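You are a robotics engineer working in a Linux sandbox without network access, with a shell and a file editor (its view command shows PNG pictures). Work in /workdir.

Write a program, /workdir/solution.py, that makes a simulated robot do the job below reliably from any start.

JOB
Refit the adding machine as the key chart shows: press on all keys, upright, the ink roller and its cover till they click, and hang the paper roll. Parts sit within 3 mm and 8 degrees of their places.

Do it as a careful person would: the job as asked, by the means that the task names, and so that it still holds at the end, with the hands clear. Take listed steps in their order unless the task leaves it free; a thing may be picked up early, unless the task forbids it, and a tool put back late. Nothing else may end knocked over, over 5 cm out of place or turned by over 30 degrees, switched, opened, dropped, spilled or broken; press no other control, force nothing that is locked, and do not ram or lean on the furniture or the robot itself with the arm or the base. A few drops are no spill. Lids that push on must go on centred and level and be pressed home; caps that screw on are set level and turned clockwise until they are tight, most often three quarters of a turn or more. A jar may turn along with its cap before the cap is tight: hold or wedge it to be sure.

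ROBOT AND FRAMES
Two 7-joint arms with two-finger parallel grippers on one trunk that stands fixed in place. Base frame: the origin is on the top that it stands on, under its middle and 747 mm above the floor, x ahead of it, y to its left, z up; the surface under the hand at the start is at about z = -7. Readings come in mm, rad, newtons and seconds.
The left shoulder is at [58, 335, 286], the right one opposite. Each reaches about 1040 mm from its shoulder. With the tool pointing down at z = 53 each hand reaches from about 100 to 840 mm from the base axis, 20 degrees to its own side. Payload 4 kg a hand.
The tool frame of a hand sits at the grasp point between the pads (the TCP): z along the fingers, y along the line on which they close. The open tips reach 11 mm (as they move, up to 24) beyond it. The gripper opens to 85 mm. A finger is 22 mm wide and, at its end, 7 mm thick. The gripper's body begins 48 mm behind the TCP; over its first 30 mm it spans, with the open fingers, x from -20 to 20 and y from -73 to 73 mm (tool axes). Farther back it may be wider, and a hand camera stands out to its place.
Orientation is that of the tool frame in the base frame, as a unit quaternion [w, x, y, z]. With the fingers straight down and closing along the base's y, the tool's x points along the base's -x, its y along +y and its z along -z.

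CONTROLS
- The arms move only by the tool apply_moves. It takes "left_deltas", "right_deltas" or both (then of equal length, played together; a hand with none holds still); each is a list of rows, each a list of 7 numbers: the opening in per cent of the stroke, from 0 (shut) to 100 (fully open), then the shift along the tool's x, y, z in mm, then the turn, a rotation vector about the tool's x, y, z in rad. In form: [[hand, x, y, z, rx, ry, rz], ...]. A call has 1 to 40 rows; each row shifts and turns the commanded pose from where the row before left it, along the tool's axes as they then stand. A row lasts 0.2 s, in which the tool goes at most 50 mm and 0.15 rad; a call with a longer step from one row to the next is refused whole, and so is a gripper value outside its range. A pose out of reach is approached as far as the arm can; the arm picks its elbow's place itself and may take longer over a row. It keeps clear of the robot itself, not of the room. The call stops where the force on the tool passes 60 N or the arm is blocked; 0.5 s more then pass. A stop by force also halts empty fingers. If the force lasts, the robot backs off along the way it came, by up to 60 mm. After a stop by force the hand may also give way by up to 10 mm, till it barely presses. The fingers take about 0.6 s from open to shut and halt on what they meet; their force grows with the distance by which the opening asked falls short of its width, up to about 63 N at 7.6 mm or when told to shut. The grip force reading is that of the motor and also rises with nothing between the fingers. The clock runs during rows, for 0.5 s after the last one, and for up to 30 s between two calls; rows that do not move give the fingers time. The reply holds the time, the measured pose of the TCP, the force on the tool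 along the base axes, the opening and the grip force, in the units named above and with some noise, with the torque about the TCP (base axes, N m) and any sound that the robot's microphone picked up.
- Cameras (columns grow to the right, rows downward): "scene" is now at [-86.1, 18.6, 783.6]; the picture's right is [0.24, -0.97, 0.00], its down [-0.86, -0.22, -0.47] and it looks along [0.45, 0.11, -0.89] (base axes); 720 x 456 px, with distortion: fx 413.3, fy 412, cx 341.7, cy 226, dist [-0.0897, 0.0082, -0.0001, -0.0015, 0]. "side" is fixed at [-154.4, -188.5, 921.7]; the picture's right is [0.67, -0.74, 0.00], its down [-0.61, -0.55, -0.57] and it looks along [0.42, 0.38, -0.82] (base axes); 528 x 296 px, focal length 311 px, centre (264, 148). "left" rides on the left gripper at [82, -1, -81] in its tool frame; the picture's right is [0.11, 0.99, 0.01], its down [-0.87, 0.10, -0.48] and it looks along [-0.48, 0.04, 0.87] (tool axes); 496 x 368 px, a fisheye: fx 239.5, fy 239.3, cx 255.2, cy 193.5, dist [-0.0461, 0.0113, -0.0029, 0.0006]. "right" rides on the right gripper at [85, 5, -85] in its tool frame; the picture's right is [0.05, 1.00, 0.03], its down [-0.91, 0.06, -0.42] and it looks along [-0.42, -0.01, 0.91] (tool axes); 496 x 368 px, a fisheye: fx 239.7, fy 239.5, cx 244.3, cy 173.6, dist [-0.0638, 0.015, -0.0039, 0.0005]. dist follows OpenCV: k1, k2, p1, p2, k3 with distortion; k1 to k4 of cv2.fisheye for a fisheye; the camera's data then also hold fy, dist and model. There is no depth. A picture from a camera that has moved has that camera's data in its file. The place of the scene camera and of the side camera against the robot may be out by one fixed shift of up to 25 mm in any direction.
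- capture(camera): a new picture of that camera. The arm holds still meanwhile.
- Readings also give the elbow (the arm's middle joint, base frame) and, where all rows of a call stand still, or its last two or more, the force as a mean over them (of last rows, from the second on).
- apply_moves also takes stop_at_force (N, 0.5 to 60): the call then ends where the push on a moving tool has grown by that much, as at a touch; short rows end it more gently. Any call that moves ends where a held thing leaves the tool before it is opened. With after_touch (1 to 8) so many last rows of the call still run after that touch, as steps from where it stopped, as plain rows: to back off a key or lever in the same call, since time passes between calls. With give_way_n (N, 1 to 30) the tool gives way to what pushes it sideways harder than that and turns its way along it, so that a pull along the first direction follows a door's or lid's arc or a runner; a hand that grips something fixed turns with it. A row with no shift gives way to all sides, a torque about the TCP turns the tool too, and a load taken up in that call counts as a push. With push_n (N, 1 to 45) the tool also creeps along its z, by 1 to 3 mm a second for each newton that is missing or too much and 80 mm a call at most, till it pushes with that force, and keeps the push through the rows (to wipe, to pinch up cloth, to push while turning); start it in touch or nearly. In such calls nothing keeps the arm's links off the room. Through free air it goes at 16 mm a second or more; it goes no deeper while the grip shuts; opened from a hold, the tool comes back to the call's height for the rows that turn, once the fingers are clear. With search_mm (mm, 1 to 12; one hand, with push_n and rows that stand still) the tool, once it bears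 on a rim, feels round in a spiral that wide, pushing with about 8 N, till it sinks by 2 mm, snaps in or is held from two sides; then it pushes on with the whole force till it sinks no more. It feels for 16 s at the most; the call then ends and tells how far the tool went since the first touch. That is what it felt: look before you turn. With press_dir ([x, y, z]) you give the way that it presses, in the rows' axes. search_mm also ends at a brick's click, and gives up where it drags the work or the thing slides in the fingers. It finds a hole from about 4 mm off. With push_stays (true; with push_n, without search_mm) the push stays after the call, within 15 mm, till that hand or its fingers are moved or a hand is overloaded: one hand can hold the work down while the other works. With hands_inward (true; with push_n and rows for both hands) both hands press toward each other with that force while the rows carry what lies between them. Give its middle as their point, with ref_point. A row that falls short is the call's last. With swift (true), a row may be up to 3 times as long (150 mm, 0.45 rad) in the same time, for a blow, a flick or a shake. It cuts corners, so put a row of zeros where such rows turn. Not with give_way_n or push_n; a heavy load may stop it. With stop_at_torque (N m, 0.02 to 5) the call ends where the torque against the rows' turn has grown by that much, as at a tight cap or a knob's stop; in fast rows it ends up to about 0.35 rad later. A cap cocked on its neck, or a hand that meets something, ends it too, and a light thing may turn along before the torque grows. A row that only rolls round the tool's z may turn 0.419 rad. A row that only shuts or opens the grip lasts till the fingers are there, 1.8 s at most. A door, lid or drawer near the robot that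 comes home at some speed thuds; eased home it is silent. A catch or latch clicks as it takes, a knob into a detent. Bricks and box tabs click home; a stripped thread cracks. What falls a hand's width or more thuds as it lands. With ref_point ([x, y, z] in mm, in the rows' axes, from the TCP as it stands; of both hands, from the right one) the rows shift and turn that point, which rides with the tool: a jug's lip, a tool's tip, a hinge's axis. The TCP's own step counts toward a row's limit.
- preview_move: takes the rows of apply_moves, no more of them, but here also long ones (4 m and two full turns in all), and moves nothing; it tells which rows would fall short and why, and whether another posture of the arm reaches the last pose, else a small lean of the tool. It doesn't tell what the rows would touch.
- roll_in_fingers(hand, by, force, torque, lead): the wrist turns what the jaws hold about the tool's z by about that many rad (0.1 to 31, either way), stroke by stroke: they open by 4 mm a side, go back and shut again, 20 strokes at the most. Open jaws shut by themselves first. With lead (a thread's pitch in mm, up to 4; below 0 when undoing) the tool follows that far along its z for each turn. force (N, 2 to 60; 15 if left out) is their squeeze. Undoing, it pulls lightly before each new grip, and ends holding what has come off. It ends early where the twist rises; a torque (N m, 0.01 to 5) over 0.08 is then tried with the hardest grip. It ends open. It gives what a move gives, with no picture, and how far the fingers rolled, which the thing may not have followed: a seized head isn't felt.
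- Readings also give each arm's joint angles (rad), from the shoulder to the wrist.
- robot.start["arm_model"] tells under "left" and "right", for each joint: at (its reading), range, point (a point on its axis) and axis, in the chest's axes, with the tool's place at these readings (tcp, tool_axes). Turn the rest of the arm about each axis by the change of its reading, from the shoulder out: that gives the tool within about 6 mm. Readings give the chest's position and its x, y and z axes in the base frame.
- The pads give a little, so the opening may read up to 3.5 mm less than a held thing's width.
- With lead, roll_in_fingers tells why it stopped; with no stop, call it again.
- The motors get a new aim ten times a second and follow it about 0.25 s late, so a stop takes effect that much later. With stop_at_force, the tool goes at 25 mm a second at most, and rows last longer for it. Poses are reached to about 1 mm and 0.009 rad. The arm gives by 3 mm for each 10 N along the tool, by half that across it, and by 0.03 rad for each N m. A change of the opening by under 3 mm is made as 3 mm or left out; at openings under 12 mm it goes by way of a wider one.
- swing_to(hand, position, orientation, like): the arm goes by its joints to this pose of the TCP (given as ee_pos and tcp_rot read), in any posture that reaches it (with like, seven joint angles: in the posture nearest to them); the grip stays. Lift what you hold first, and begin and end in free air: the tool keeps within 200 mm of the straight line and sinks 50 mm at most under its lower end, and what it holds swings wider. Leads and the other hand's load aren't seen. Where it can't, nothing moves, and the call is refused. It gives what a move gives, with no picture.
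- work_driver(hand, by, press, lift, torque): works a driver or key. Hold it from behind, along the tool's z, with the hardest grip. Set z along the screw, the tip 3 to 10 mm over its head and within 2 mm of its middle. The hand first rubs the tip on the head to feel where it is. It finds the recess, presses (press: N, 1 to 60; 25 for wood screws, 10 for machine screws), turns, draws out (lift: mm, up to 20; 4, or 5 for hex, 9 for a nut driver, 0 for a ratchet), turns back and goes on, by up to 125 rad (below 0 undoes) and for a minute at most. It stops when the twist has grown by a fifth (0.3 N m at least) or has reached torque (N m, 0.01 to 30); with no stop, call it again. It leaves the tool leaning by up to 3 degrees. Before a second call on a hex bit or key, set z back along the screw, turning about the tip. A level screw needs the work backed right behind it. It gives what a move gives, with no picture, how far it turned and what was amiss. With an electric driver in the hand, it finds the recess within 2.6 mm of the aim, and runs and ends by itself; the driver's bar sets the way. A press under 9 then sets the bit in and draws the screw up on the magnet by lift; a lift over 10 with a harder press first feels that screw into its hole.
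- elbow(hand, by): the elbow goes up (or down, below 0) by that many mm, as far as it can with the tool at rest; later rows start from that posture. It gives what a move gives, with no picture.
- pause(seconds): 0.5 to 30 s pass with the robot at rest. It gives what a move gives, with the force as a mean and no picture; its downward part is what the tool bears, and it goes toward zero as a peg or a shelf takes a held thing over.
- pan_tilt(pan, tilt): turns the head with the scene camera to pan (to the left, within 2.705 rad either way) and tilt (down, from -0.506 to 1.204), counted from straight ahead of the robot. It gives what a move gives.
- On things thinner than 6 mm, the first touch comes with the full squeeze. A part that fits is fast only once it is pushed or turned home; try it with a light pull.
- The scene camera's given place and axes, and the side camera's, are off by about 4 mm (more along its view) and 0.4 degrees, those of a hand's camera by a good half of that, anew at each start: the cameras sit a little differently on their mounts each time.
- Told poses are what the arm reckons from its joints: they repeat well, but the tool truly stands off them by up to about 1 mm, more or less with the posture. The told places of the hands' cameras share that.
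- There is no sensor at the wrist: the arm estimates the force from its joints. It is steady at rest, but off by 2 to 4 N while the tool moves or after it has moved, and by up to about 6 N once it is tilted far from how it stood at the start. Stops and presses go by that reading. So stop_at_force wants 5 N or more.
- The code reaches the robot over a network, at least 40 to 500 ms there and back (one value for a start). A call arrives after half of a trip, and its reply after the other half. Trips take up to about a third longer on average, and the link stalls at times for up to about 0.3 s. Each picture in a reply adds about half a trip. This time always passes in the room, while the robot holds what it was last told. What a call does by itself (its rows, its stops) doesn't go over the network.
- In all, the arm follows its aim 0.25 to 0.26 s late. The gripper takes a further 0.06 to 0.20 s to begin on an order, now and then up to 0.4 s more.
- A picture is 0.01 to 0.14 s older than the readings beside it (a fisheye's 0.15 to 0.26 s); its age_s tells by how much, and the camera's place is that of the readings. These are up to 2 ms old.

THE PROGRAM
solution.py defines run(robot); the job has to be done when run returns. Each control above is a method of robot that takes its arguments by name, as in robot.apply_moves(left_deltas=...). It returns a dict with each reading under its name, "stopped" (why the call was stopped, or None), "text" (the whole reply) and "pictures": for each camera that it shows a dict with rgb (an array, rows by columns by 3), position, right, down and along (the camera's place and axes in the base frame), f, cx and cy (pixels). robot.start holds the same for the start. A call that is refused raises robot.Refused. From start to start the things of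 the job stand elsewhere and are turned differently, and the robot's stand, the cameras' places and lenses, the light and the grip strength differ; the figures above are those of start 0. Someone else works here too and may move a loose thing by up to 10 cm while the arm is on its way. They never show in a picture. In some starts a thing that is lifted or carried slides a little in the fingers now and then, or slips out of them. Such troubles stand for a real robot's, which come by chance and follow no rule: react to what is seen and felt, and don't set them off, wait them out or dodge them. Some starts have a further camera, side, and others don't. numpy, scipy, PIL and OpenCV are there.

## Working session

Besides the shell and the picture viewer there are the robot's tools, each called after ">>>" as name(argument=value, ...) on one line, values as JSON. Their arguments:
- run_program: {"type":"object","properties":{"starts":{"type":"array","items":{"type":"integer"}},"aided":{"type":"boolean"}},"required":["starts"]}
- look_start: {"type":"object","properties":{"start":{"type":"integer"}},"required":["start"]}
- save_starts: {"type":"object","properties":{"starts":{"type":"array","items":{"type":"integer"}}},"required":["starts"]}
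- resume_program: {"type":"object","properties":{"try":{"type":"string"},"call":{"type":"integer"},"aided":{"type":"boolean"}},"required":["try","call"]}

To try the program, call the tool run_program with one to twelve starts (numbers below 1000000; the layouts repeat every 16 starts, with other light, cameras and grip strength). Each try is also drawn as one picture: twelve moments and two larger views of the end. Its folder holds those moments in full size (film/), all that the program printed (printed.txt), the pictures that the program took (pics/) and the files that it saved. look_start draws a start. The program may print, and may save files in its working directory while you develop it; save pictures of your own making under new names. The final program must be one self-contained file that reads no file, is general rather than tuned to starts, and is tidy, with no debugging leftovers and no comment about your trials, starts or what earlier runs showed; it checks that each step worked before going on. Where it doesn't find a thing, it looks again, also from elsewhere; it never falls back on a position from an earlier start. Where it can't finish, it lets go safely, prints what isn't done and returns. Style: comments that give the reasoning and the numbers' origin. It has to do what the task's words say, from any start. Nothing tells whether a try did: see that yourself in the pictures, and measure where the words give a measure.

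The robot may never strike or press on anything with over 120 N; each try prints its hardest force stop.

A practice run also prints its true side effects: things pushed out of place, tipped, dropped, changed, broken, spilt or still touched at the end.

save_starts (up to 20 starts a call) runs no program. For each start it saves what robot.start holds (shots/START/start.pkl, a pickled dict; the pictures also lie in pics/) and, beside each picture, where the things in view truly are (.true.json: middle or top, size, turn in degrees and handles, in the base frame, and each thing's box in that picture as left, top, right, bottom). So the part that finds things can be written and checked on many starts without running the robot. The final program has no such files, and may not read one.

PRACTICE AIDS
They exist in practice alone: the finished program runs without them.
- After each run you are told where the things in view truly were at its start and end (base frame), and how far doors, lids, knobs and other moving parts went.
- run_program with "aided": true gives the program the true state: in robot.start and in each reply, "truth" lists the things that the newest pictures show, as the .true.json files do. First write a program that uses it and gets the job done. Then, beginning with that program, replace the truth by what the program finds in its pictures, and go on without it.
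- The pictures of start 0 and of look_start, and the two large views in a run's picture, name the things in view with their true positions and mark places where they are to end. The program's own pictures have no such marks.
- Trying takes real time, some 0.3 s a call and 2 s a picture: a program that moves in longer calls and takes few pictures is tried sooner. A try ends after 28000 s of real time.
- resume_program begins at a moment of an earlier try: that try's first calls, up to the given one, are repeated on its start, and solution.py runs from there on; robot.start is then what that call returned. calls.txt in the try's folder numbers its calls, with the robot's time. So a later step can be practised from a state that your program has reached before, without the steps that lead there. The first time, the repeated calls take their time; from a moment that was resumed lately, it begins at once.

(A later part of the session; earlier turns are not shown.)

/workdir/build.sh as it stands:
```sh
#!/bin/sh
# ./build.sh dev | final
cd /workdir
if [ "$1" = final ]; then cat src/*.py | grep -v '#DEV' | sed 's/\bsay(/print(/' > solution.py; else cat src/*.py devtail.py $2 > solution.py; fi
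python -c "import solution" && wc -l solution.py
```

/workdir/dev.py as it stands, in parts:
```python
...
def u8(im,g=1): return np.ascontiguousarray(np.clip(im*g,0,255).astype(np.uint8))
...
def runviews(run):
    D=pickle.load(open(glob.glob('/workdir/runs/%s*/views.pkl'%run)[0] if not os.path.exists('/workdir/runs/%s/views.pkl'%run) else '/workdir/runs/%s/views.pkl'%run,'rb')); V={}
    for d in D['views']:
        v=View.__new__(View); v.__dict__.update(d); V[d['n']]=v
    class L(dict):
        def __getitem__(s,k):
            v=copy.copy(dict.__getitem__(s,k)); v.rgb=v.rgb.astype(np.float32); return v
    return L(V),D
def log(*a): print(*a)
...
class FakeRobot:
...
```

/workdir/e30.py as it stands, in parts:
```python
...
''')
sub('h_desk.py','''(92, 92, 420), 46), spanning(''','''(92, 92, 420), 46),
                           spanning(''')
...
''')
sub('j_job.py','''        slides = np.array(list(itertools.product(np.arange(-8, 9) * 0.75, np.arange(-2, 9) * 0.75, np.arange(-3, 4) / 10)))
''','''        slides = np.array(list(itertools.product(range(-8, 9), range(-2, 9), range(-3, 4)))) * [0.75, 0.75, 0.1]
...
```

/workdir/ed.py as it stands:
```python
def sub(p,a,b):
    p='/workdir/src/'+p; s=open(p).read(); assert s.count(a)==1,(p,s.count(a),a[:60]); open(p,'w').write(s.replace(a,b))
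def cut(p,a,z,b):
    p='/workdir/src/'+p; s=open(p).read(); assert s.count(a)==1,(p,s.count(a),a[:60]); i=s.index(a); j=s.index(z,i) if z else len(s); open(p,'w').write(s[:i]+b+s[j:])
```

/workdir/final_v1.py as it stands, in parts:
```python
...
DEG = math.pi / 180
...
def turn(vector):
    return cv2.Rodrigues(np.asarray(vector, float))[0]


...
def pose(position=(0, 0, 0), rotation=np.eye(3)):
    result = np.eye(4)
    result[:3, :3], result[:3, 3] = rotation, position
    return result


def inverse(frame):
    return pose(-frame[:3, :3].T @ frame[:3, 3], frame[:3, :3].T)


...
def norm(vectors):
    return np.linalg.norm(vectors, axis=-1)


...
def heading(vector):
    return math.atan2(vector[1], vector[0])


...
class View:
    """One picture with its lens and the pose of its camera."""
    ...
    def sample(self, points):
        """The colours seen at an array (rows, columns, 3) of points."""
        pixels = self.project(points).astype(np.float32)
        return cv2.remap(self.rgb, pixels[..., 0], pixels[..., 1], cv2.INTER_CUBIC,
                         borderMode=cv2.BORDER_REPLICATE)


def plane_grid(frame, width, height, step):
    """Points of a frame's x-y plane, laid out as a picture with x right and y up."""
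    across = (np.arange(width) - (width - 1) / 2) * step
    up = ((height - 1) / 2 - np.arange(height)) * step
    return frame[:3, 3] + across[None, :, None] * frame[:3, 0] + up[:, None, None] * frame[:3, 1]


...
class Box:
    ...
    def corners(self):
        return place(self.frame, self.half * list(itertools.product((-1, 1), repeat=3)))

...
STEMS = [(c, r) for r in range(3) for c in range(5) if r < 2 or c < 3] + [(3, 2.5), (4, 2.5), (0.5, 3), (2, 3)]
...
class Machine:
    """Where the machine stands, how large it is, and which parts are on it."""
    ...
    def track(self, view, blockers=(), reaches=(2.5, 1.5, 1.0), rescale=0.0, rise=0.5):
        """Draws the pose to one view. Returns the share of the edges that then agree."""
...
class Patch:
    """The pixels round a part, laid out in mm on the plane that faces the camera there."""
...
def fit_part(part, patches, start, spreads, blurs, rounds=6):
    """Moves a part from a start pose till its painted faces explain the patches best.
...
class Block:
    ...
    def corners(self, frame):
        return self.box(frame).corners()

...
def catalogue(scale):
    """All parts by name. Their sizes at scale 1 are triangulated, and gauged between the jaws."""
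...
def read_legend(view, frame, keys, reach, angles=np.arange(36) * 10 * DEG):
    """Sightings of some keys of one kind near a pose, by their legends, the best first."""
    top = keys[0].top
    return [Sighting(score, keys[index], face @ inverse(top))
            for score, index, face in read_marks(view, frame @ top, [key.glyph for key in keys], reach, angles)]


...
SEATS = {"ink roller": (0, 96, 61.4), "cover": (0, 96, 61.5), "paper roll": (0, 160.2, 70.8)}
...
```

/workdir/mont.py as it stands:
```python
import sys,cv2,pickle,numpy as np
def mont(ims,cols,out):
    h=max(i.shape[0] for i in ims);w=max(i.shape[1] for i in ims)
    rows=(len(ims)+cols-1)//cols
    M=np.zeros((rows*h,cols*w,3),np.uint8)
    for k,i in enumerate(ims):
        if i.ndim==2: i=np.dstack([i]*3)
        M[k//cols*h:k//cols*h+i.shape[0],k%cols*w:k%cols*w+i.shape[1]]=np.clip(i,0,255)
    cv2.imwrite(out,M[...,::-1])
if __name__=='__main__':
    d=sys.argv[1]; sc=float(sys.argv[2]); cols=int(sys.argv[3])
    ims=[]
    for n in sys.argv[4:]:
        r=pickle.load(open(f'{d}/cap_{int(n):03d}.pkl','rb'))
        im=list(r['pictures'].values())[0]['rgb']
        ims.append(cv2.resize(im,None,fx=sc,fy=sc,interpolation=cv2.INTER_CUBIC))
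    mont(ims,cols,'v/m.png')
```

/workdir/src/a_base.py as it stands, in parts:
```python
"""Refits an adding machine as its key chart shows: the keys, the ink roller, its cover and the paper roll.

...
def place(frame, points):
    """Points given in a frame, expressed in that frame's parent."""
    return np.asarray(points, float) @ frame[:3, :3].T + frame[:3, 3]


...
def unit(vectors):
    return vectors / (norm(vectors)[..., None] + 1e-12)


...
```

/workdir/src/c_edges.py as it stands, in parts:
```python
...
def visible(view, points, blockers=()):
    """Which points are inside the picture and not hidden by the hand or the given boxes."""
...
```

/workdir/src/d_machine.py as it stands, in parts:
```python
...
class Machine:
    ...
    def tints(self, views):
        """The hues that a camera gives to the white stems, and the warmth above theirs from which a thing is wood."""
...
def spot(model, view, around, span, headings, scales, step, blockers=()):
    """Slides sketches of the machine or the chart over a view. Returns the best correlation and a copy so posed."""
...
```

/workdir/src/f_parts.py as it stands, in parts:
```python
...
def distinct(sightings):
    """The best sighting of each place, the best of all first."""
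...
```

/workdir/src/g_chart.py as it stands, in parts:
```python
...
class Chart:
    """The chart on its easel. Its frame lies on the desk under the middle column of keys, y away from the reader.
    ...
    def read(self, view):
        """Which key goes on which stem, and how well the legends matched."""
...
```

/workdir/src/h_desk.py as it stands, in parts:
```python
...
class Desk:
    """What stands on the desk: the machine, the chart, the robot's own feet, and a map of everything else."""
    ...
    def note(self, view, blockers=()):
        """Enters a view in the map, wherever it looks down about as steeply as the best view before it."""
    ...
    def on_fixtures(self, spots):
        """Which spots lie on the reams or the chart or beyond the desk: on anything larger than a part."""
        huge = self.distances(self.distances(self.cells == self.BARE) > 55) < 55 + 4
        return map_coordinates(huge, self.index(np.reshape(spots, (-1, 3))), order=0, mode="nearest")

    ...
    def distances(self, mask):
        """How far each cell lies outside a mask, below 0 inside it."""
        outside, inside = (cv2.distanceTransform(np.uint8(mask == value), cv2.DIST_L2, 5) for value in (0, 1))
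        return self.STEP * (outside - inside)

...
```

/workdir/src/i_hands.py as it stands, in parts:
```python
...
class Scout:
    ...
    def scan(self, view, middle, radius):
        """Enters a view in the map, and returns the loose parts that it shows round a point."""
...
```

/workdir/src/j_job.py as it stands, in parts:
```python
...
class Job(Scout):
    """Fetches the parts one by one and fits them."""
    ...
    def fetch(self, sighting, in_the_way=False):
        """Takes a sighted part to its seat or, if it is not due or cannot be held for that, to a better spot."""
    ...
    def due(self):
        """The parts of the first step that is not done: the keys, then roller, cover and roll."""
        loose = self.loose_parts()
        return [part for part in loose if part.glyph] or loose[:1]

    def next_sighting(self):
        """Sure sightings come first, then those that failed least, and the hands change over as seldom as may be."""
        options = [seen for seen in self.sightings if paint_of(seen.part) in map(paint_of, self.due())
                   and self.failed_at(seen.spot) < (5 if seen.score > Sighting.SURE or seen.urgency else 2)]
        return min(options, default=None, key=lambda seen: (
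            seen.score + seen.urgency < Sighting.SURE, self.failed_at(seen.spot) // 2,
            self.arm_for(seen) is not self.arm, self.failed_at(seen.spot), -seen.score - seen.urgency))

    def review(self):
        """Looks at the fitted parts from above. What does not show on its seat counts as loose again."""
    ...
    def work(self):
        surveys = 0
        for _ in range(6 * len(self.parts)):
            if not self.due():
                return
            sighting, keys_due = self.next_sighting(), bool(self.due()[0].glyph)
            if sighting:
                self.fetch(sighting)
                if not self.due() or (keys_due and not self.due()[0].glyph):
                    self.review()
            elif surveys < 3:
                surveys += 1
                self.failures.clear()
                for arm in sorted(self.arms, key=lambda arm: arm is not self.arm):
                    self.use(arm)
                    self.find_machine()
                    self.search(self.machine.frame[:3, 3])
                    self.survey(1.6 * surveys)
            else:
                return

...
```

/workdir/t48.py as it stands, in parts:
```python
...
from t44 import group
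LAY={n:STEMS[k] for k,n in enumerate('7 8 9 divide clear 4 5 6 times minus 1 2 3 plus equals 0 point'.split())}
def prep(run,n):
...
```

View /workdir/runs/023_start203/film.png

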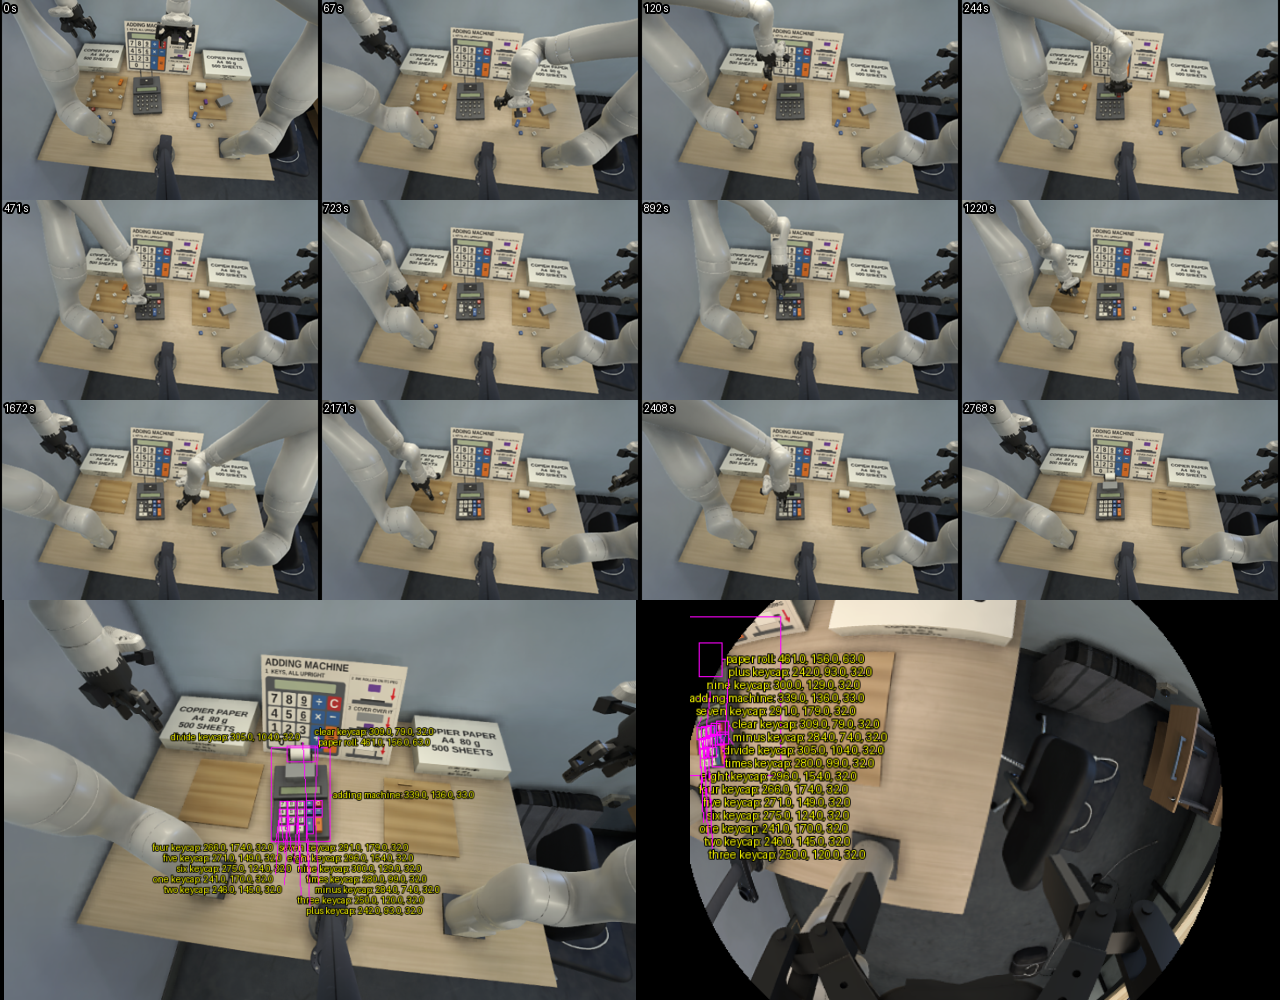

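```bash
cd /workdir && cat > check.py <<'EOF'
import sys,json,glob,re,copy,numpy as np,cv2
from PIL import Image
from final_v1 import *
# start: machine x,y,yaw, key z, seven xy, clear xy (true, at the end)
T={200:(332,45,-112,40,314,110,275,11),201:(261,178,-17,32,202,156,298,127),202:(429,154,180,31,476,191,381,191),203:(339,136,-80,32,291,179,309,79),
204:(300,67,62,29,310,9,354,91),205:(335,70,-95,33,301,124,292,24),206:(249,85,-99,34,220,139,204,42),207:(302,21,-98,35,270,78,255,-24),
208:(323,135,-141,32,337,196,260,133),209:(389,101,163,32,446,122,354,150),210:(365,99,-91,30,330,145,329,52),211:(336,84,-117,37,324,148,277,56)}
def load(f):
    d=json.load(open(f)); d['rgb']=np.array(Image.open(f[:-4]+'png').convert('RGB')); return View(d)
ims=[];ims2=[]
for s,(x,y,yaw,kz,a,b,c,d) in T.items():
    sc=np.hypot(a-c,b-d)/100; R=turn(Z*yaw*DEG); F=pose(np.array([x,y,kz-40.4*sc])-R@[0,39*sc,0],R); P=catalogue(sc)
    fs=sorted(glob.glob(f'runs/023_start{s}/pics/*t.json'),key=lambda f:int(re.findall(r'/(\d+)_[a-z]+\.json',f)[0]))
    def tracked(v,upper):
        m=Machine(F,sc); m.fitted={P[n]:pose(sc*np.array([(STEMS[k][0]-2)*25,-STEMS[k][1]*25,40.4])) for k,n in enumerate('7 8 9 divide clear 4 5 6 times minus 1 2 3 plus equals 0 point'.split())}
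        m.fitted.update({P[n]:pose(sc*np.array(SEATS[n])) for n in upper}); m.track(v,reaches=(5,3,1.5,1),rise=3); return m
    v=load(fs[-2]); m=tracked(v,SEATS); out=[]
    for n in('0','point','equals','5'):
        seat=m.frame@m.fitted[P[n]]; r=read_legend(v,seat,[P[n]],4,np.arange(-10,11,2)*DEG)[0]
        f,_=fit_part(P[n],[Patch(v,P[n].corners(seat),2.5)],seat,(5,5,0,0,0,.2),(0.5,0)); o=inverse(seat)@f
        out.append('%s %.1fmm %.0fdeg legend dy %.1f'%(n,norm(o[:2,3]),heading(o[:3,0])/DEG,(inverse(f)@r.frame)[1,3]))
    im=v.sample(plane_grid(m.frame@pose(sc*np.array([0,-35,47.9])),250,210,.55*sc))
    v=load(fs[-1]); m=tracked(v,SEATS); seat=m.frame@m.fitted[P['cover']]
    f,_=fit_part(P['cover'],[Patch(v,P['cover'].corners(seat),4)],seat,(5,5,8,0,0,.2),(1,0)); o=inverse(seat)@f
    out.append('cover %s %.0fdeg'%(o[:3,3].round(1),heading(o[:3,0])/DEG)); print(s,' | '.join(out))
    im=np.vstack([v.sample(plane_grid(m.frame@pose(sc*np.array([0,125,75.9])),250,230,.62*sc)),im]); im=np.uint8(np.clip(im*1.15,0,255)).copy(); cv2.putText(im,str(s),(3,18),0,.6,(255,255,0),2); ims.append(im)
Image.fromarray(np.vstack([np.hstack(ims[:6]),np.hstack(ims[6:])])).save('v/m.png')
EOF
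python check.py
```

```text
200 0 0.7mm -1deg legend dy 0.0 | point 0.6mm -0deg legend dy 0.1 | equals 0.4mm -1deg legend dy 0.2 | 5 0.5mm -0deg legend dy -0.2 | cover [0.3 0.2 0.8] -0deg
201 0 0.3mm -0deg legend dy -0.0 | point 0.1mm -0deg legend dy 0.0 | equals 0.8mm -1deg legend dy -0.0 | 5 0.3mm 0deg legend dy 0.2 | cover [-0.5  0.3  2.5] 0deg
202 0 0.2mm -0deg legend dy -0.2 | point 0.1mm -0deg legend dy -0.1 | equals 0.4mm -0deg legend dy -0.1 | 5 0.1mm 1deg legend dy 0.0 | cover [0.1 0.1 0.5] 0deg
203 0 0.2mm 0deg legend dy -0.1 | point 0.2mm -0deg legend dy -0.1 | equals 0.5mm 0deg legend dy -0.3 | 5 0.2mm 0deg legend dy -0.0 | cover [-0.1  0.3  0.4] 0deg
204 0 0.2mm 0deg legend dy -0.1 | point 0.3mm 1deg legend dy -0.2 | equals 0.6mm -0deg legend dy 0.1 | 5 0.2mm -0deg legend dy 0.1 | cover [ 0.3  0.1 -0. ] 0deg
205 0 0.3mm -0deg legend dy -0.2 | point 0.2mm 0deg legend dy -0.2 | equals 0.5mm 0deg legend dy -0.2 | 5 0.2mm 0deg legend dy -0.2 | cover [-0.   0.5  0.3] -0deg
206 0 0.7mm 1deg legend dy 0.2 | point 0.6mm -1deg legend dy 0.1 | equals 0.5mm -2deg legend dy 0.1 | 5 0.5mm -1deg legend dy -0.1 | cover [0.2 0.1 0.1] -0deg
207 0 0.7mm -1deg legend dy 0.1 | point 0.5mm 0deg legend dy 0.2 | equals 0.4mm -0deg legend dy 0.3 | 5 0.5mm -0deg legend dy -0.3 | cover [0.3 0.4 1.1] -0deg
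208 0 0.1mm 0deg legend dy -0.1 | point 0.1mm 0deg legend dy -0.1 | equals 0.6mm 0deg legend dy -0.1 | 5 0.1mm 0deg legend dy 0.0 | cover [0.1 0.1 0.9] 0deg
209 0 0.3mm -0deg legend dy -0.2 | point 0.2mm -0deg legend dy -0.2 | equals 0.5mm -0deg legend dy -0.3 | 5 0.3mm 2deg legend dy -0.1 | cover [0.1 0.3 0.7] 0deg
210 0 0.5mm -1deg legend dy 0.2 | point 0.3mm -1deg legend dy -0.3 | equals 0.2mm -0deg legend dy -0.2 | 5 0.3mm -0deg legend dy -0.1 | cover [0.3 0.4 1.3] -0deg
211 0 0.1mm -0deg legend dy -0.0 | point 0.1mm 1deg legend dy -0.0 | equals 0.7mm 0deg legend dy 0.0 | 5 0.2mm 1deg legend dy 0.1 | cover [-0.2  0.3  0.7] -0deg
```

View /workdir/v/m.png

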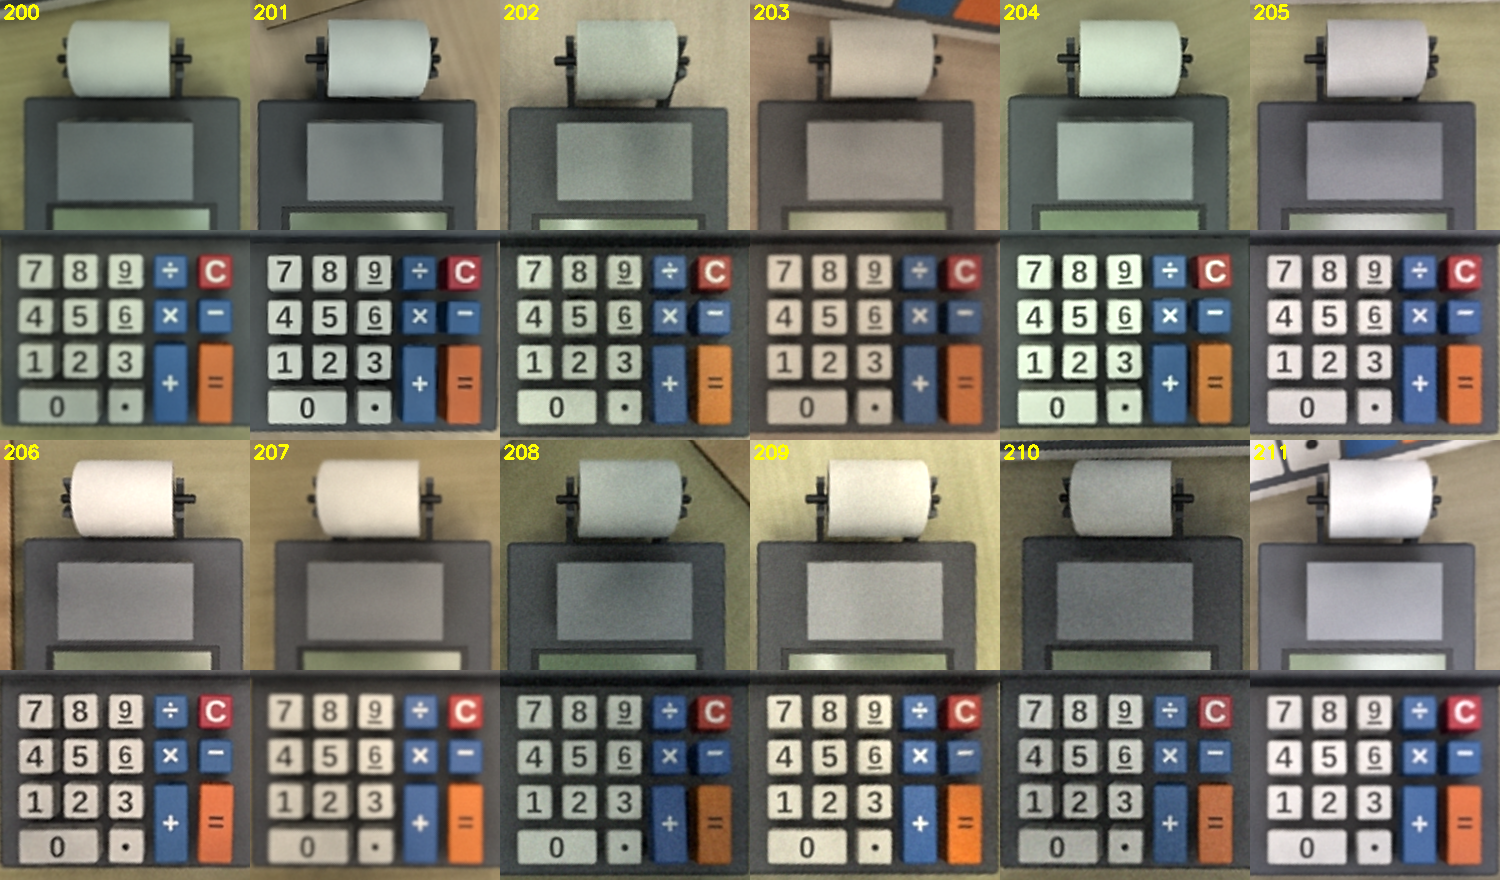

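```bash
cd /workdir; cat > check2.py <<'EOF'
exec(open('check.py').read().split('ims=[]')[0])
ims=[]
for s,(x,y,yaw,kz,a,b,c,d) in T.items():
    sc=np.hypot(a-c,b-d)/100; R=turn(Z*yaw*DEG); F=pose(np.array([x,y,kz-40.4*sc])-R@[0,39*sc,0],R); P=catalogue(sc); p=P['ink roller']
    fs=sorted(glob.glob(f'runs/023_start{s}/pics/*t.json'),key=lambda f:int(re.findall(r'/(\d+)_[a-z]+\.json',f)[0]))
    S=pose(sc*np.array(SEATS['ink roller'])); C=[]
    for f in fs[-60:]:
        v=load(f); sp=(F@S)[:3,3]
        if not visible(v,sp[None])[0]: continue
        g=plane_grid(F@S@p.top,9,5,2.5*sc); px=v.sample(g).reshape(-1,3)+4
        share=np.mean((px[:,2]>1.35*px[:,1])&(px[:,0]>1.1*px[:,1]))
        if share>.7: C.append((norm(v.eye-sp)/unit(v.eye-sp)[2]/share**3,v,f))
    if not C: print(s,'no view'); ims.append(np.zeros((200,250,3),np.uint8)); continue
    _,v,f=min(C,key=lambda c:c[0]); m=Machine(F,sc)
    m.fitted={P[n]:pose(sc*np.array([(STEMS[k][0]-2)*25,-STEMS[k][1]*25,40.4])) for k,n in enumerate('7 8 9 divide clear 4 5 6 times minus 1 2 3 plus equals 0 point'.split())}; m.fitted[p]=S
    sup=m.track(v,reaches=(4,2.5,1.5,1),rise=2); seat=m.frame@S
    r,_=fit_part(p,[Patch(v,p.corners(seat),3)],seat,(5,5,0,0,0,.2),(1,0)); o=inverse(seat)@r
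    print(s,f.split('/')[-1],'range %.0f support %.2f'%(norm(v.eye-sp),sup),o[:2,3].round(1),'%.0f deg'%(heading(o[:3,0])/DEG))
    im=v.sample(plane_grid(seat@p.top,250,200,.4*sc)); im=np.uint8(np.clip(im*1.4,0,255)).copy(); cv2.rectangle(im,(125-37,100-22),(125+37,100+22),(255,255,0),1); cv2.putText(im,str(s),(3,18),0,.6,(255,255,0),2); ims.append(im)
Image.fromarray(np.vstack([np.hstack(ims[:6]),np.hstack(ims[6:])])).save('v/m.png')
EOF
python check2.py; python - <<'EOF'
import pickle,glob,collections
c=collections.Counter()
for f in sorted(glob.glob('runs/018_*/views.pkl'))[:6]:
    for v in pickle.load(open(f,'rb'))['views']:
        for n in v['truth']:
            if any(k in n for k in('zero','point','roller','cover','equals')): c[n]+=1
print(c)
EOF
```

```text
200 1328_right.json range 150 support 0.61 [-4.7  0.1] -2 deg
201 1161_right.json range 154 support 0.57 [-3.4 -0.1] -2 deg
202 1117_right.json range 150 support 0.57 [-4.   0.7] 2 deg
203 1750_right.json range 154 support 0.62 [ 5.3 -0.4] -0 deg
204 1427_right.json range 153 support 0.50 [-4.5  0.4] 2 deg
205 1152_right.json range 155 support 0.58 [4.4 0.4] 0 deg
206 1319_right.json range 155 support 0.58 [-4.5  0.4] -2 deg
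207 1051_right.json range 154 support 0.49 [0.4 3.2] 0 deg
208 1165_right.json range 150 support 0.61 [ 5.  -0.4] -1 deg
209 1132_right.json range 151 support 0.60 [ 5.5 -0.7] -1 deg
210 1337_right.json range 154 support 0.57 [-4.3 -0.8] -2 deg
211 1136_right.json range 153 support 0.54 [5.1 0.3] 2 deg
Counter({'equals keycap': 31})
```

View /workdir/v/m.png

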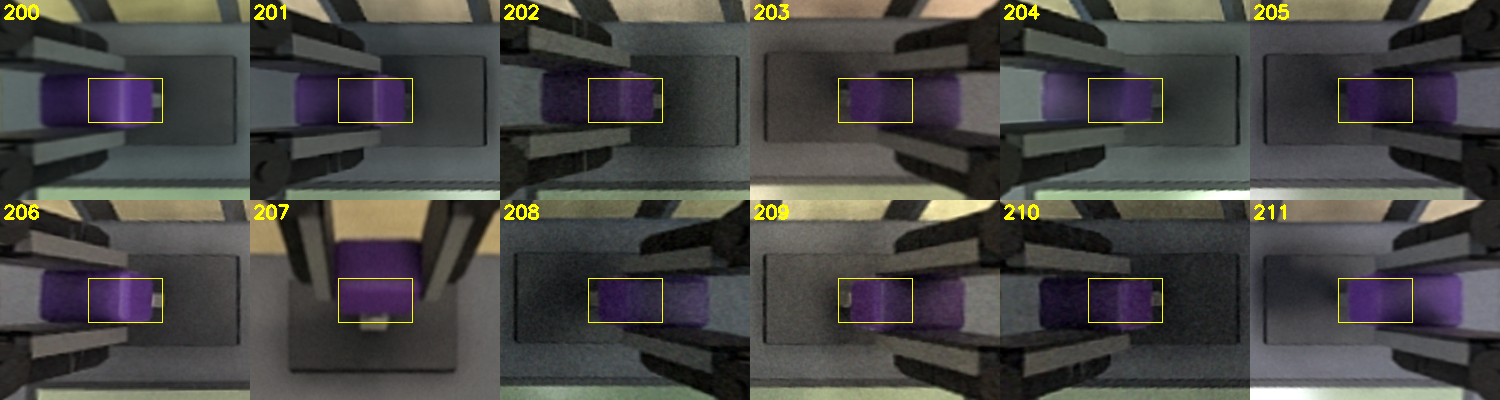

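```bash
cd /workdir && python - <<'EOF'
s=open('check2.py').read()
s=s.replace("ims=[]\nfor","ims=[]; HELD=dict(zip(range(200,212),(1328,1161,1117,1750,1427,1152,1319,1051,1165,1132,1337,1136)))\nfor")
s=s.replace("        v=load(f); sp=","        if int(re.findall(r'/(\\d+)_[a-z]+\\.json',f)[0])<=HELD[s]: continue\n        v=load(f); sp=").replace("share>.7","share>.4")
open('check2.py','w').write(s)
EOF
python check2.py
```

```text
200 no view
201 no view
202 no view
203 1810_right.json range 307 support 0.22 [ 1.6 -0.4] -0 deg
204 1457_right.json range 158 support 0.54 [-0.6  0.5] -0 deg
205 no view
206 no view
207 no view
208 no view
209 1151_right.json range 466 support 0.04 [ 1.1 -0.2] 1 deg
210 no view
211 1206_right.json range 239 support 0.65 [ 0.9 -1.9] 1 deg
```

View /workdir/v/m.png

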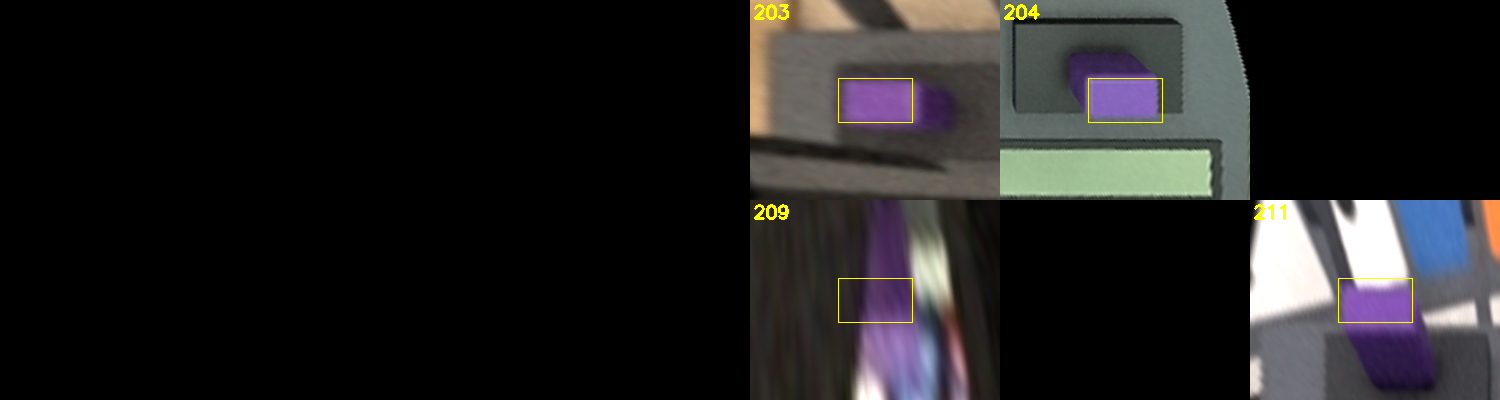

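```bash
cd /workdir && cat > e31.py <<'EOF'
from ed import *
sub('j_job.py','''            sighting, keys_due = self.next_sighting(), bool(self.due()[0].glyph)
            if sighting:
                self.fetch(sighting)
                if not self.due() or (keys_due and not self.due()[0].glyph):
                    self.review()
''','''            sighting, step = self.next_sighting(), self.due()
            if sighting:
                self.fetch(sighting)
                if all(part in self.machine.fitted for part in step):
                    self.review()
''')
EOF
python e31.py; ./build.sh dev
```

```text
2500 solution.py
```

>>> run_program(starts=[203,204,210], aided=true)

```text
start 203: the program ran to its end; ended at 2155 s after 1460 calls; force stops 0; side effects: none; picture: runs/024_start203/film.png
truly, at the start (base frame, mm): adding machine middle [339.0, 136.0, 33.0], turned -80.0 degrees; paper roll middle [409.0, -180.0, 24.0], turned 92.0 degrees; seven keycap middle [254.0, 478.0, 7.0], turned -2.0 degrees; eight keycap middle [275.0, -188.0, 7.0], turned -172.0 degrees; nine keycap middle [331.0, 360.0, 7.0], turned -42.0 degrees; divide keycap middle [154.0, 386.0, -1.0], turned 124.0 degrees; clear keycap middle [198.0, 433.0, -1.0], turned -67.0 degrees; four keycap middle [105.0, 428.0, -1.0], turned 83.0 degrees; five keycap middle [178.0, -243.0, -1.0], turned 123.0 degrees; six keycap middle [199.0, 473.0, -1.0], turned -97.0 degrees; times keycap middle [140.0, 295.0, -1.0], turned -58.0 degrees; minus keycap middle [172.0, -172.0, -1.0], turned 98.0 degrees; one keycap middle [184.0, 325.0, -1.0], turned -90.0 degrees; two keycap middle [292.0, 289.0, 7.0], turned 152.0 degrees; three keycap middle [421.0, 443.0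, 7.0], turned -76.0 degrees; plus keycap middle [222.0, -149.0, 7.0], turned 71.0 degrees
truly, at the end (base frame, mm): adding machine middle [338.0, 135.0, 33.0], turned -80.0 degrees; paper roll middle [460.0, 155.0, 63.0], turned -80.0 degrees; seven keycap middle [291.0, 179.0, 32.0], turned -81.0 degrees; eight keycap middle [296.0, 154.0, 32.0], turned -80.0 degrees; nine keycap middle [300.0, 129.0, 32.0], turned -80.0 degrees; divide keycap middle [304.0, 104.0, 32.0], turned -80.0 degrees; clear keycap middle [309.0, 79.0, 32.0], turned -80.0 degrees; four keycap middle [266.0, 175.0, 32.0], turned -79.0 degrees; five keycap middle [271.0, 150.0, 32.0], turned -80.0 degrees; six keycap middle [275.0, 125.0, 32.0], turned -81.0 degrees; times keycap middle [279.0, 99.0, 32.0], turned -81.0 degrees; minus keycap middle [284.0, 74.0, 32.0], turned -80.0 degrees; one keycap middle [241.0, 170.0, 32.0], turned -80.0 degrees; two keycap middle [246.0, 145.0, 32.0], turned -80.0 degrees; three keycap middle [250.0, 120.0, 32.0], turned -80.0 degrees; plus keycap middle [242.0, 93.0, 32.0], turned -80.0 degrees
All parts are fitted.

start 204: the program ran to its end; ended at 2569 s after 1684 calls; force stops 0; side effects: none; picture: runs/024_start204/film.png
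truly, at the start (base frame, mm): adding machine middle [300.0, 67.0, 30.0], turned 62.0 degrees; paper roll middle [352.0, -199.0, 22.0], turned 84.0 degrees; seven keycap middle [420.0, 455.0, 7.0], turned 161.0 degrees; eight keycap middle [279.0, 306.0, 7.0], turned 9.0 degrees; nine keycap middle [228.0, 358.0, 7.0], turned -143.0 degrees; divide keycap middle [137.0, 393.0, -1.0], turned -88.0 degrees; clear keycap middle [254.0, -157.0, 7.0], turned -68.0 degrees; four keycap middle [326.0, 422.0, 7.0], turned -100.0 degrees; five keycap middle [149.0, -188.0, -1.0], turned -31.0 degrees; six keycap middle [408.0, 318.0, 7.0], turned 15.0 degrees; times keycap middle [159.0, 482.0, -1.0], turned 47.0 degrees; minus keycap middle [224.0, 287.0, 7.0], turned 87.0 degrees; one keycap middle [205.0, 485.0, -1.0], turned 125.0 degrees; two keycap middle [147.0, -243.0, -1.0], turned 84.0 degrees; three keycap middle [267.0, 379.0, 7.0], turned -145.0 degrees; plus keycap middle [262.0, -117.0, -1.0], turned 83.0 degrees
truly, at the end (base frame, mm): adding machine middle [316.0, 131.0, 30.0], turned 63.0 degrees; paper roll middle [215.0, 182.0, 57.0], turned 63.0 degrees; seven keycap middle [327.0, 74.0, 29.0], turned 63.0 degrees; eight keycap middle [337.0, 94.0, 29.0], turned 62.0 degrees; nine keycap middle [348.0, 115.0, 29.0], turned 63.0 degrees; divide keycap middle [359.0, 136.0, 29.0], turned 63.0 degrees; clear keycap middle [369.0, 157.0, 29.0], turned 63.0 degrees; four keycap middle [348.0, 63.0, 29.0], turned 64.0 degrees; five keycap middle [358.0, 84.0, 29.0], turned 64.0 degrees; six keycap middle [369.0, 105.0, 29.0], turned 63.0 degrees; times keycap middle [379.0, 125.0, 29.0], turned 64.0 degrees; minus keycap middle [390.0, 146.0, 29.0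], turned 62.0 degrees; one keycap middle [368.0, 52.0, 29.0], turned 63.0 degrees; two keycap middle [379.0, 73.0, 29.0], turned 63.0 degrees; three keycap middle [390.0, 94.0, 29.0], turned 64.0 degrees; plus keycap middle [410.0, 109.0, 29.0], turned 63.0 degrees
All parts are fitted.

start 210: the program ran to its end; ended at 2776 s after 1469 calls; force stops 0; side effects: none; picture: runs/024_start210/film.png
truly, at the start (base frame, mm): adding machine middle [365.0, 98.0, 31.0], turned -91.0 degrees; paper roll middle [434.0, -232.0, 22.0], turned 90.0 degrees; seven keycap middle [308.0, -343.0, 7.0], turned 11.0 degrees; eight keycap middle [463.0, 240.0, 8.0], turned 157.0 degrees; nine keycap middle [316.0, 348.0, 8.0], turned -172.0 degrees; divide keycap middle [156.0, 410.0, 0.0], turned 69.0 degrees; clear keycap middle [161.0, 269.0, 0.0], turned 102.0 degrees; four keycap middle [331.0, 307.0, 8.0], turned -146.0 degrees; five keycap middle [205.0, -193.0, 0.0], turned -162.0 degrees; six keycap middle [211.0, 279.0, 0.0], turned 46.0 degrees; times keycap middle [196.0, 338.0, 0.0], turned 33.0 degrees; minus keycap middle [174.0, -243.0, 0.0], turned -98.0 degrees; one keycap middle [152.0, 318.0, 0.0], turned -146.0 degrees; two keycap middle [281.0, 270.0, 8.0], turned -180.0 degrees; three keycap middle [258.0, 467.0, 6.0], turned 48.0 degrees; plus keycap middle [327.0, -203.0, 7.0], turned -177.0 degrees
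truly, at the end (base frame, mm): adding machine middle [365.0, 99.0, 31.0], turned -91.0 degrees; paper roll middle [478.0, 97.0, 58.0], turned -91.0 degrees; seven keycap middle [330.0, 145.0, 30.0], turned -90.0 degrees; eight keycap middle [329.0, 122.0, 30.0], turned -91.0 degrees; nine keycap middle [329.0, 99.0, 30.0], turned -90.0 degrees; divide keycap middle [329.0, 76.0, 30.0], turned -90.0 degrees; clear keycap middle [329.0, 52.0, 30.0], turned -91.0 degrees; four keycap middle [306.0, 146.0, 30.0], turned -91.0 degrees; five keycap middle [306.0, 122.0, 30.0], turned -90.0 degrees; six keycap middle [306.0, 99.0, 30.0], turned -91.0 degrees; times keycap middle [306.0, 76.0, 30.0], turned -91.0 degrees; minus keycap middle [305.0, 53.0, 30.0], turned -91.0 degrees; one keycap middle [283.0, 146.0, 30.0], turned -91.0 degrees; two keycap middle [283.0, 123.0, 30.0], turned -88.0 degrees; three keycap middle [283.0, 99.0, 30.0], turned -91.0 degrees; plus keycap middle [271.0, 76.0, 30.0], turned -91.0 degrees
All parts are fitted.
```

```bash
cd /workdir; for s in 203 204 210; do echo == $s; grep -E "SETBACK|say|machine moved|review (ink|cover|paper)|END" runs/024_start$s/log.txt | cut -c1-125; done; grep "survey" runs/024_start210/log.txt | head -1 | cut -c1-700
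```

```text
== 203
1576 c1093 p175 SETBACK stopped in row 8 (right hand): the held thing left the tool; the commanded pose is now the measured o
1875 c1282 p204   review ink roller 1.00 True
1906 c1304 p209 SETBACK the cover did not show clearly [ 290.2 -357.8   77.7] 85.00 
1996 c1363 p220   review ink roller 0.00 True
1996 c1363 p220   review cover 1.00 True
2055 c1396 p226 SETBACK stopped in row 4 (right hand): the held thing left the tool; the commanded pose is now the measured o
2146 c1456 p237   review ink roller 0.00 True
2146 c1456 p237   review cover 1.00 True
2146 c1456 p237   review paper roll 1.00 True
2155 c1460 p237 END real 1926 cpu 178 q3 0.82 elbow y 536.90 missing []
== 204
54 c37 p9 SETBACK the machine was not seen clearly from three places
240 c147 p38 SETBACK the times has been moved [163.9 487.7  37.5] 27.20 
711 c469 p83 SETBACK stopped in row 3 (left hand): the held thing left the tool; the commanded pose is now the measured one [
1840 c1221 p187 SETBACK there is no room yet to grip the point [449.9 282.5  92.2] 85.10 
2143 c1412 p216 SETBACK there is no room yet to grip the ink roller [ 282.  -304.4   74.4] 85.10 
2383 c1565 p243   review ink roller 1.00 True
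2474 c1627 p254   review ink roller 0.00 True
2474 c1627 p254   review cover 1.00 True
2559 c1680 p265   review ink roller 0.00 True
2559 c1680 p265   review cover 1.00 True
2559 c1680 p265   review paper roll 1.00 True
2568 c1684 p265 END real 2507 cpu 215 q3 0.91 elbow y 589.20 missing []
== 210
105 c54 p14    say One look was left out: the right hand finds no place to look from.
651 c346 p61 SETBACK the 1 has been moved [166.9 327.3  37.1] 27.10 
1509 c830 p130 SETBACK stopped in row 9 (right hand): the held thing left the tool; the commanded pose is now the measured on
1684 c928 p145 SETBACK the right hand finds no place to look from [330.5 145.   87.2] 0.00 
1687 c929 p145 SETBACK the right hand finds no place to look from [329.9 144.9 133.6] 85.20 
1711 c940 p147 SETBACK there is no room yet to grip the plus [261.7  74.8  89.1] 85.20 
2028 c1096 p170 SETBACK the right hand finds no place to look from [271.   75.4  87.5] 0.00 
2030 c1097 p170 SETBACK the right hand finds no place to look from [270.9  75.4 134.4] 85.20 
2030 c1097 p170 SETBACK the right hand finds no place to look from [270.9  75.4 134.4] 85.20 
2030 c1097 p170 SETBACK the right hand finds no place to look from [270.9  75.4 134.4] 85.20 
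2030 c1097 p170 SETBACK the right hand finds no place to look from [270.9  75.4 134.4] 85.20 
2094 c1128 p176 SETBACK the 3 was not seen from two sides [ 507.8 -141.4   75.4] 85.20 
2097 c1129 p176 SETBACK the right hand finds no place to look from [ 499.9 -132.7  133.9] 85.20 
2097 c1129 p176 SETBACK the right hand finds no place to look from [ 499.9 -132.7  133.9] 85.20 
2097 c1129 p176 SETBACK the right hand finds no place to look from [ 499.9 -132.7  133.9] 85.20 
2097 c1129 p176 SETBACK the right hand finds no place to look from [ 499.9 -132.7  133.9] 85.20 
2097 c1129 p176 SETBACK the right hand finds no place to look from [ 499.9 -132.7  133.9] 85.20 
2097 c1129 p176 SETBACK the right hand finds no place to look from [ 499.9 -132.7  133.9] 85.20 
2097 c1129 p176 SETBACK the right hand finds no place to look from [ 499.9 -132.7  133.9] 85.20 
2097 c1129 p176 SETBACK the right hand finds no place to look from [ 499.9 -132.7  133.9] 85.20 
2097 c1129 p176 SETBACK the right hand finds no place to look from [ 499.9 -132.7  133.9] 85.20 
2166 c1160 p182 SETBACK the 3 did not show clearly [ 502.4 -150.8   76.8] 85.20 
2166 c1160 p182 SETBACK the right hand finds no place to look from [ 502.4 -150.8   76.8] 85.20 
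2171 c1161 p182 SETBACK the right hand finds no place to look from [ 491.1 -146.7  134.8] 85.20 
2171 c1161 p182 SETBACK the right hand finds no place to look from [ 491.1 -146.7  134.8] 85.20 
2171 c1161 p182 SETBACK the right hand finds no place to look from [ 491.1 -146.7  134.8] 85.20 
2171 c1161 p182 SETBACK the right hand finds no place to look from [ 491.1 -146.7  134.8] 85.20 
2171 c1161 p182 SETBACK the right hand finds no place to look from [ 491.1 -146.7  134.8] 85.20 
2171 c1161 p182 SETBACK the right hand finds no place to look from [ 491.1 -146.7  134.8] 85.20 
2541 c1351 p212   review ink roller 1.00 True
2659 c1412 p222   review ink roller 0.00 True
2659 c1412 p222   review cover 1.00 True
2766 c1466 p232   review ink roller 0.00 True
2766 c1466 p232   review cover 1.00 True
2766 c1466 p232   review paper roll 1.00 True
2775 c1469 p232 END real 2428 cpu 219 q3 1.07 elbow y 480.90 missing []
114 c58 p15 survey [('ink roller', 0.96, 223, -348, 5), ('plus', 0.96, 328, -206, 4), ('cover', 0.93, 366, -313, 11), ('paper roll', 0.93, 432, -234, 20), ('minus', 0.91, 173, -240, 4), ('7', 0.9, 310, -343, 4), ('5', 0.89, 205, -194, 4), ('1', 0.81, 321, -596, 4), ('1', 0.76, 339, -575, 4), ('minus', 0.74, 273, -571, 4), ('0', 0.67, 317, -612, 4), ('1', 0.67, 522, -160, 4), ('4', 0.65, 200, -647, 4), ('6', 0.64, 224, -597, 4), ('4', 0.63, 182, -626, 4), ('4', 0.61, 259, -593, 4), ('0', 0.6, 153, -579, 4), ('6', 0.59, 182, -643, 4), ('3', 0.57, 165, -621, 4), ('paper roll', 0.56, 507, -276, 20), ('plus', 0.47, 250, -577, 5), ('plus', 0.45, 375, -588, 5)]
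```

```bash
cd /workdir && awk '$1>1470 && $1<2460' runs/024_start210/log.txt | grep -E " seen | new |survey|set down" | cut -c1-260; python - <<'EOF'
from dev import *
V,D=runviews('024_start210')
c=D['cells']; im=np.uint8(np.array([[0,0,0],[255,255,255],[150,100,50]])[c]); im=cv2.resize(np.rot90(im).copy(),(552,276))
ims=[cv2.resize(u8(V[n].rgb,1.15),(372,276),interpolation=cv2.INTER_AREA) for n in (13,14)]
from PIL import Image
Image.fromarray(np.hstack([im]+ims)).save('v/m.png')
EOF
```

```text
1487 c819 p129 seen plus 0.93 0.93 [ 327.03 -203.54   13.09] -177.49 tilt 0.00
1512 c832 p131   new [('plus', 0.47, 263, 84, 36)]
1523 c839 p133 seen minus 0.92 0.93 [ 174.53 -243.4     4.34] -98.32 tilt 0.00
1555 c855 p135 set down minus True [ 0.24  0.73 -2.73] [267.   -31.     1.24] 0
1569 c863 p137 seen minus 0.92 0.92 [267.37 -30.44   5.86] -53.45 tilt 0.00
1628 c897 p142 seen 7 0.93 0.91 [ 308.79 -343.93   12.47] 10.62 tilt 0.00
1711 c940 p147 seen plus 0.47 0.93 [259.36  82.37  49.98] -41.86 tilt 61.86
1727 c945 p149 seen plus 0.47 0.90 [258.9   82.79  49.13] 137.42 tilt 62.63
1762 c962 p151 set down plus True [-0.28  0.48 -1.7 ] [315.   -47.     2.86] 1
1821 c991 p156 seen plus 0.47 1.00 [315.05 -47.08   7.51] -109.55 tilt 90.00
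1863 c1009 p158 set down plus True [-0.12  0.55 -1.33] [315.   -47.     2.86] 1
1904 c1032 p163 seen plus 0.47 1.00 [315.02 -46.98   7.33] 110.98 tilt 90.00
1958 c1057 p165 set down plus True [ 0.02  0.01 -0.78] [331. -47.   1.] 0
1972 c1065 p167 seen plus 0.91 0.94 [331.78 -47.35   6.37] -7.73 tilt 0.00
2094 c1128 p176 SETBACK the 3 was not seen from two sides [ 507.8 -141.4   75.4] 85.20 
2166 c1160 p182 seen 3 0.49 0.57 [ 528.06 -161.68   11.07] -89.43 tilt 0.00
2193 c1170 p184 seen 3 0.78 0.81 [257.75 467.    11.84] 48.28 tilt 34.45
2229 c1185 p186 set down 3 True [-0.02  0.93  7.32] [347.   353.     1.32] 0
2245 c1194 p188 seen 3 0.93 0.91 [346.25 354.09  13.29] 2.05 tilt 0.00
2364 c1260 p198 seen ink roller 0.95 1.00 [ 223.85 -349.23    6.53] 18.57 tilt 0.00
2397 c1275 p200 set down ink roller True [-0.21 -1.24 -0.8 ] [299.   -31.     1.69] 0
```

View /workdir/v/m.png

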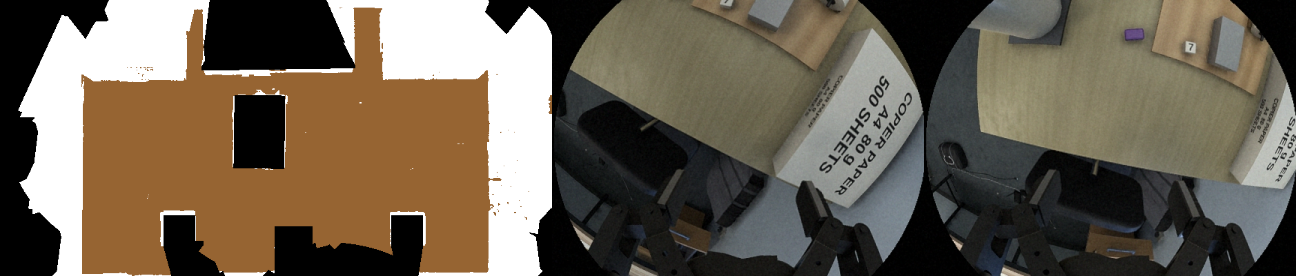

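```bash
cd /workdir && cat > t68.py <<'EOF'
from dev import *
import glob,os
for run in sys.argv[1:]:
    V,D=runviews(run); L=open(f'runs/{run}/log.txt').read().split('\n'); last=int([l for l in L if ' survey ' in l][1].split()[2][1:])
    v=V[last]; job=Job(FakeRobot()); job.machine=Machine(v.mframe,v.mscale); job.parts=catalogue(v.mscale); job.desk=Desk(job.machine,Chart(*D['chart']),job.arms)
    S=[]; tints={w.side:w.tints for w in V.values() if w.tints is not None}
    for n in sorted(V):
        if n>last: break
        w=V[n]
        if w.tints is None: w.tints=tints[w.side]; job.desk.note(w); continue
        sp=place(w.tool,(inverse(w.tool)@w.camera)[:3,3]*[1,0,1]+[-65,0,260])
        S=distinct(S+job.scan(w,sp,190))
    print(run,len(S),sum(s.score>.8 for s in S),[(s.part.name[:5],round(float(s.score),2),*s.spot[:2].round().astype(int).tolist()) for s in S if s.score<=.8][:4])
EOF
R="024_start210 024_start204 024_start203 018_start124 018_start125 018_start126 018_start127 018_start133 018_start135 018_start137 018_start138"; python t68.py $R | cut -c1-22 | tr '\n' ';'; echo; cat > e32.py <<'EOF'
from ed import *
sub('h_desk.py','''        huge = self.distances(self.distances(self.cells == self.BARE) > 55) < 55 + 4
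''','''        patches, _ = label(self.cells == self.BARE)
        wood = (patches > 0) & (np.bincount(patches.ravel())[patches] > 100)    # grain in dark places leaves specks
        huge = self.distances(self.distances(wood) > 55) < 55 + 4
''')
EOF
python e32.py; ./build.sh dev; python t68.py $R | cut -c1-150
```

```text
024_start210 31 19 [(';024_start204 20 19 [(';024_start203 22 19 [(';018_start124 21 19 [(';018_start125 25 20 [(';018_start126 27 20 [(';018_start127 22 20 [(';018_start133 22 20 [(';018_start135 22 20 [(';018_start137 24 20 [(';018_start138 24 20 [(';
2502 solution.py
Still running in the background as job /tmp/bash_jobs.1000/2dced85d706f (pid 11584).
```

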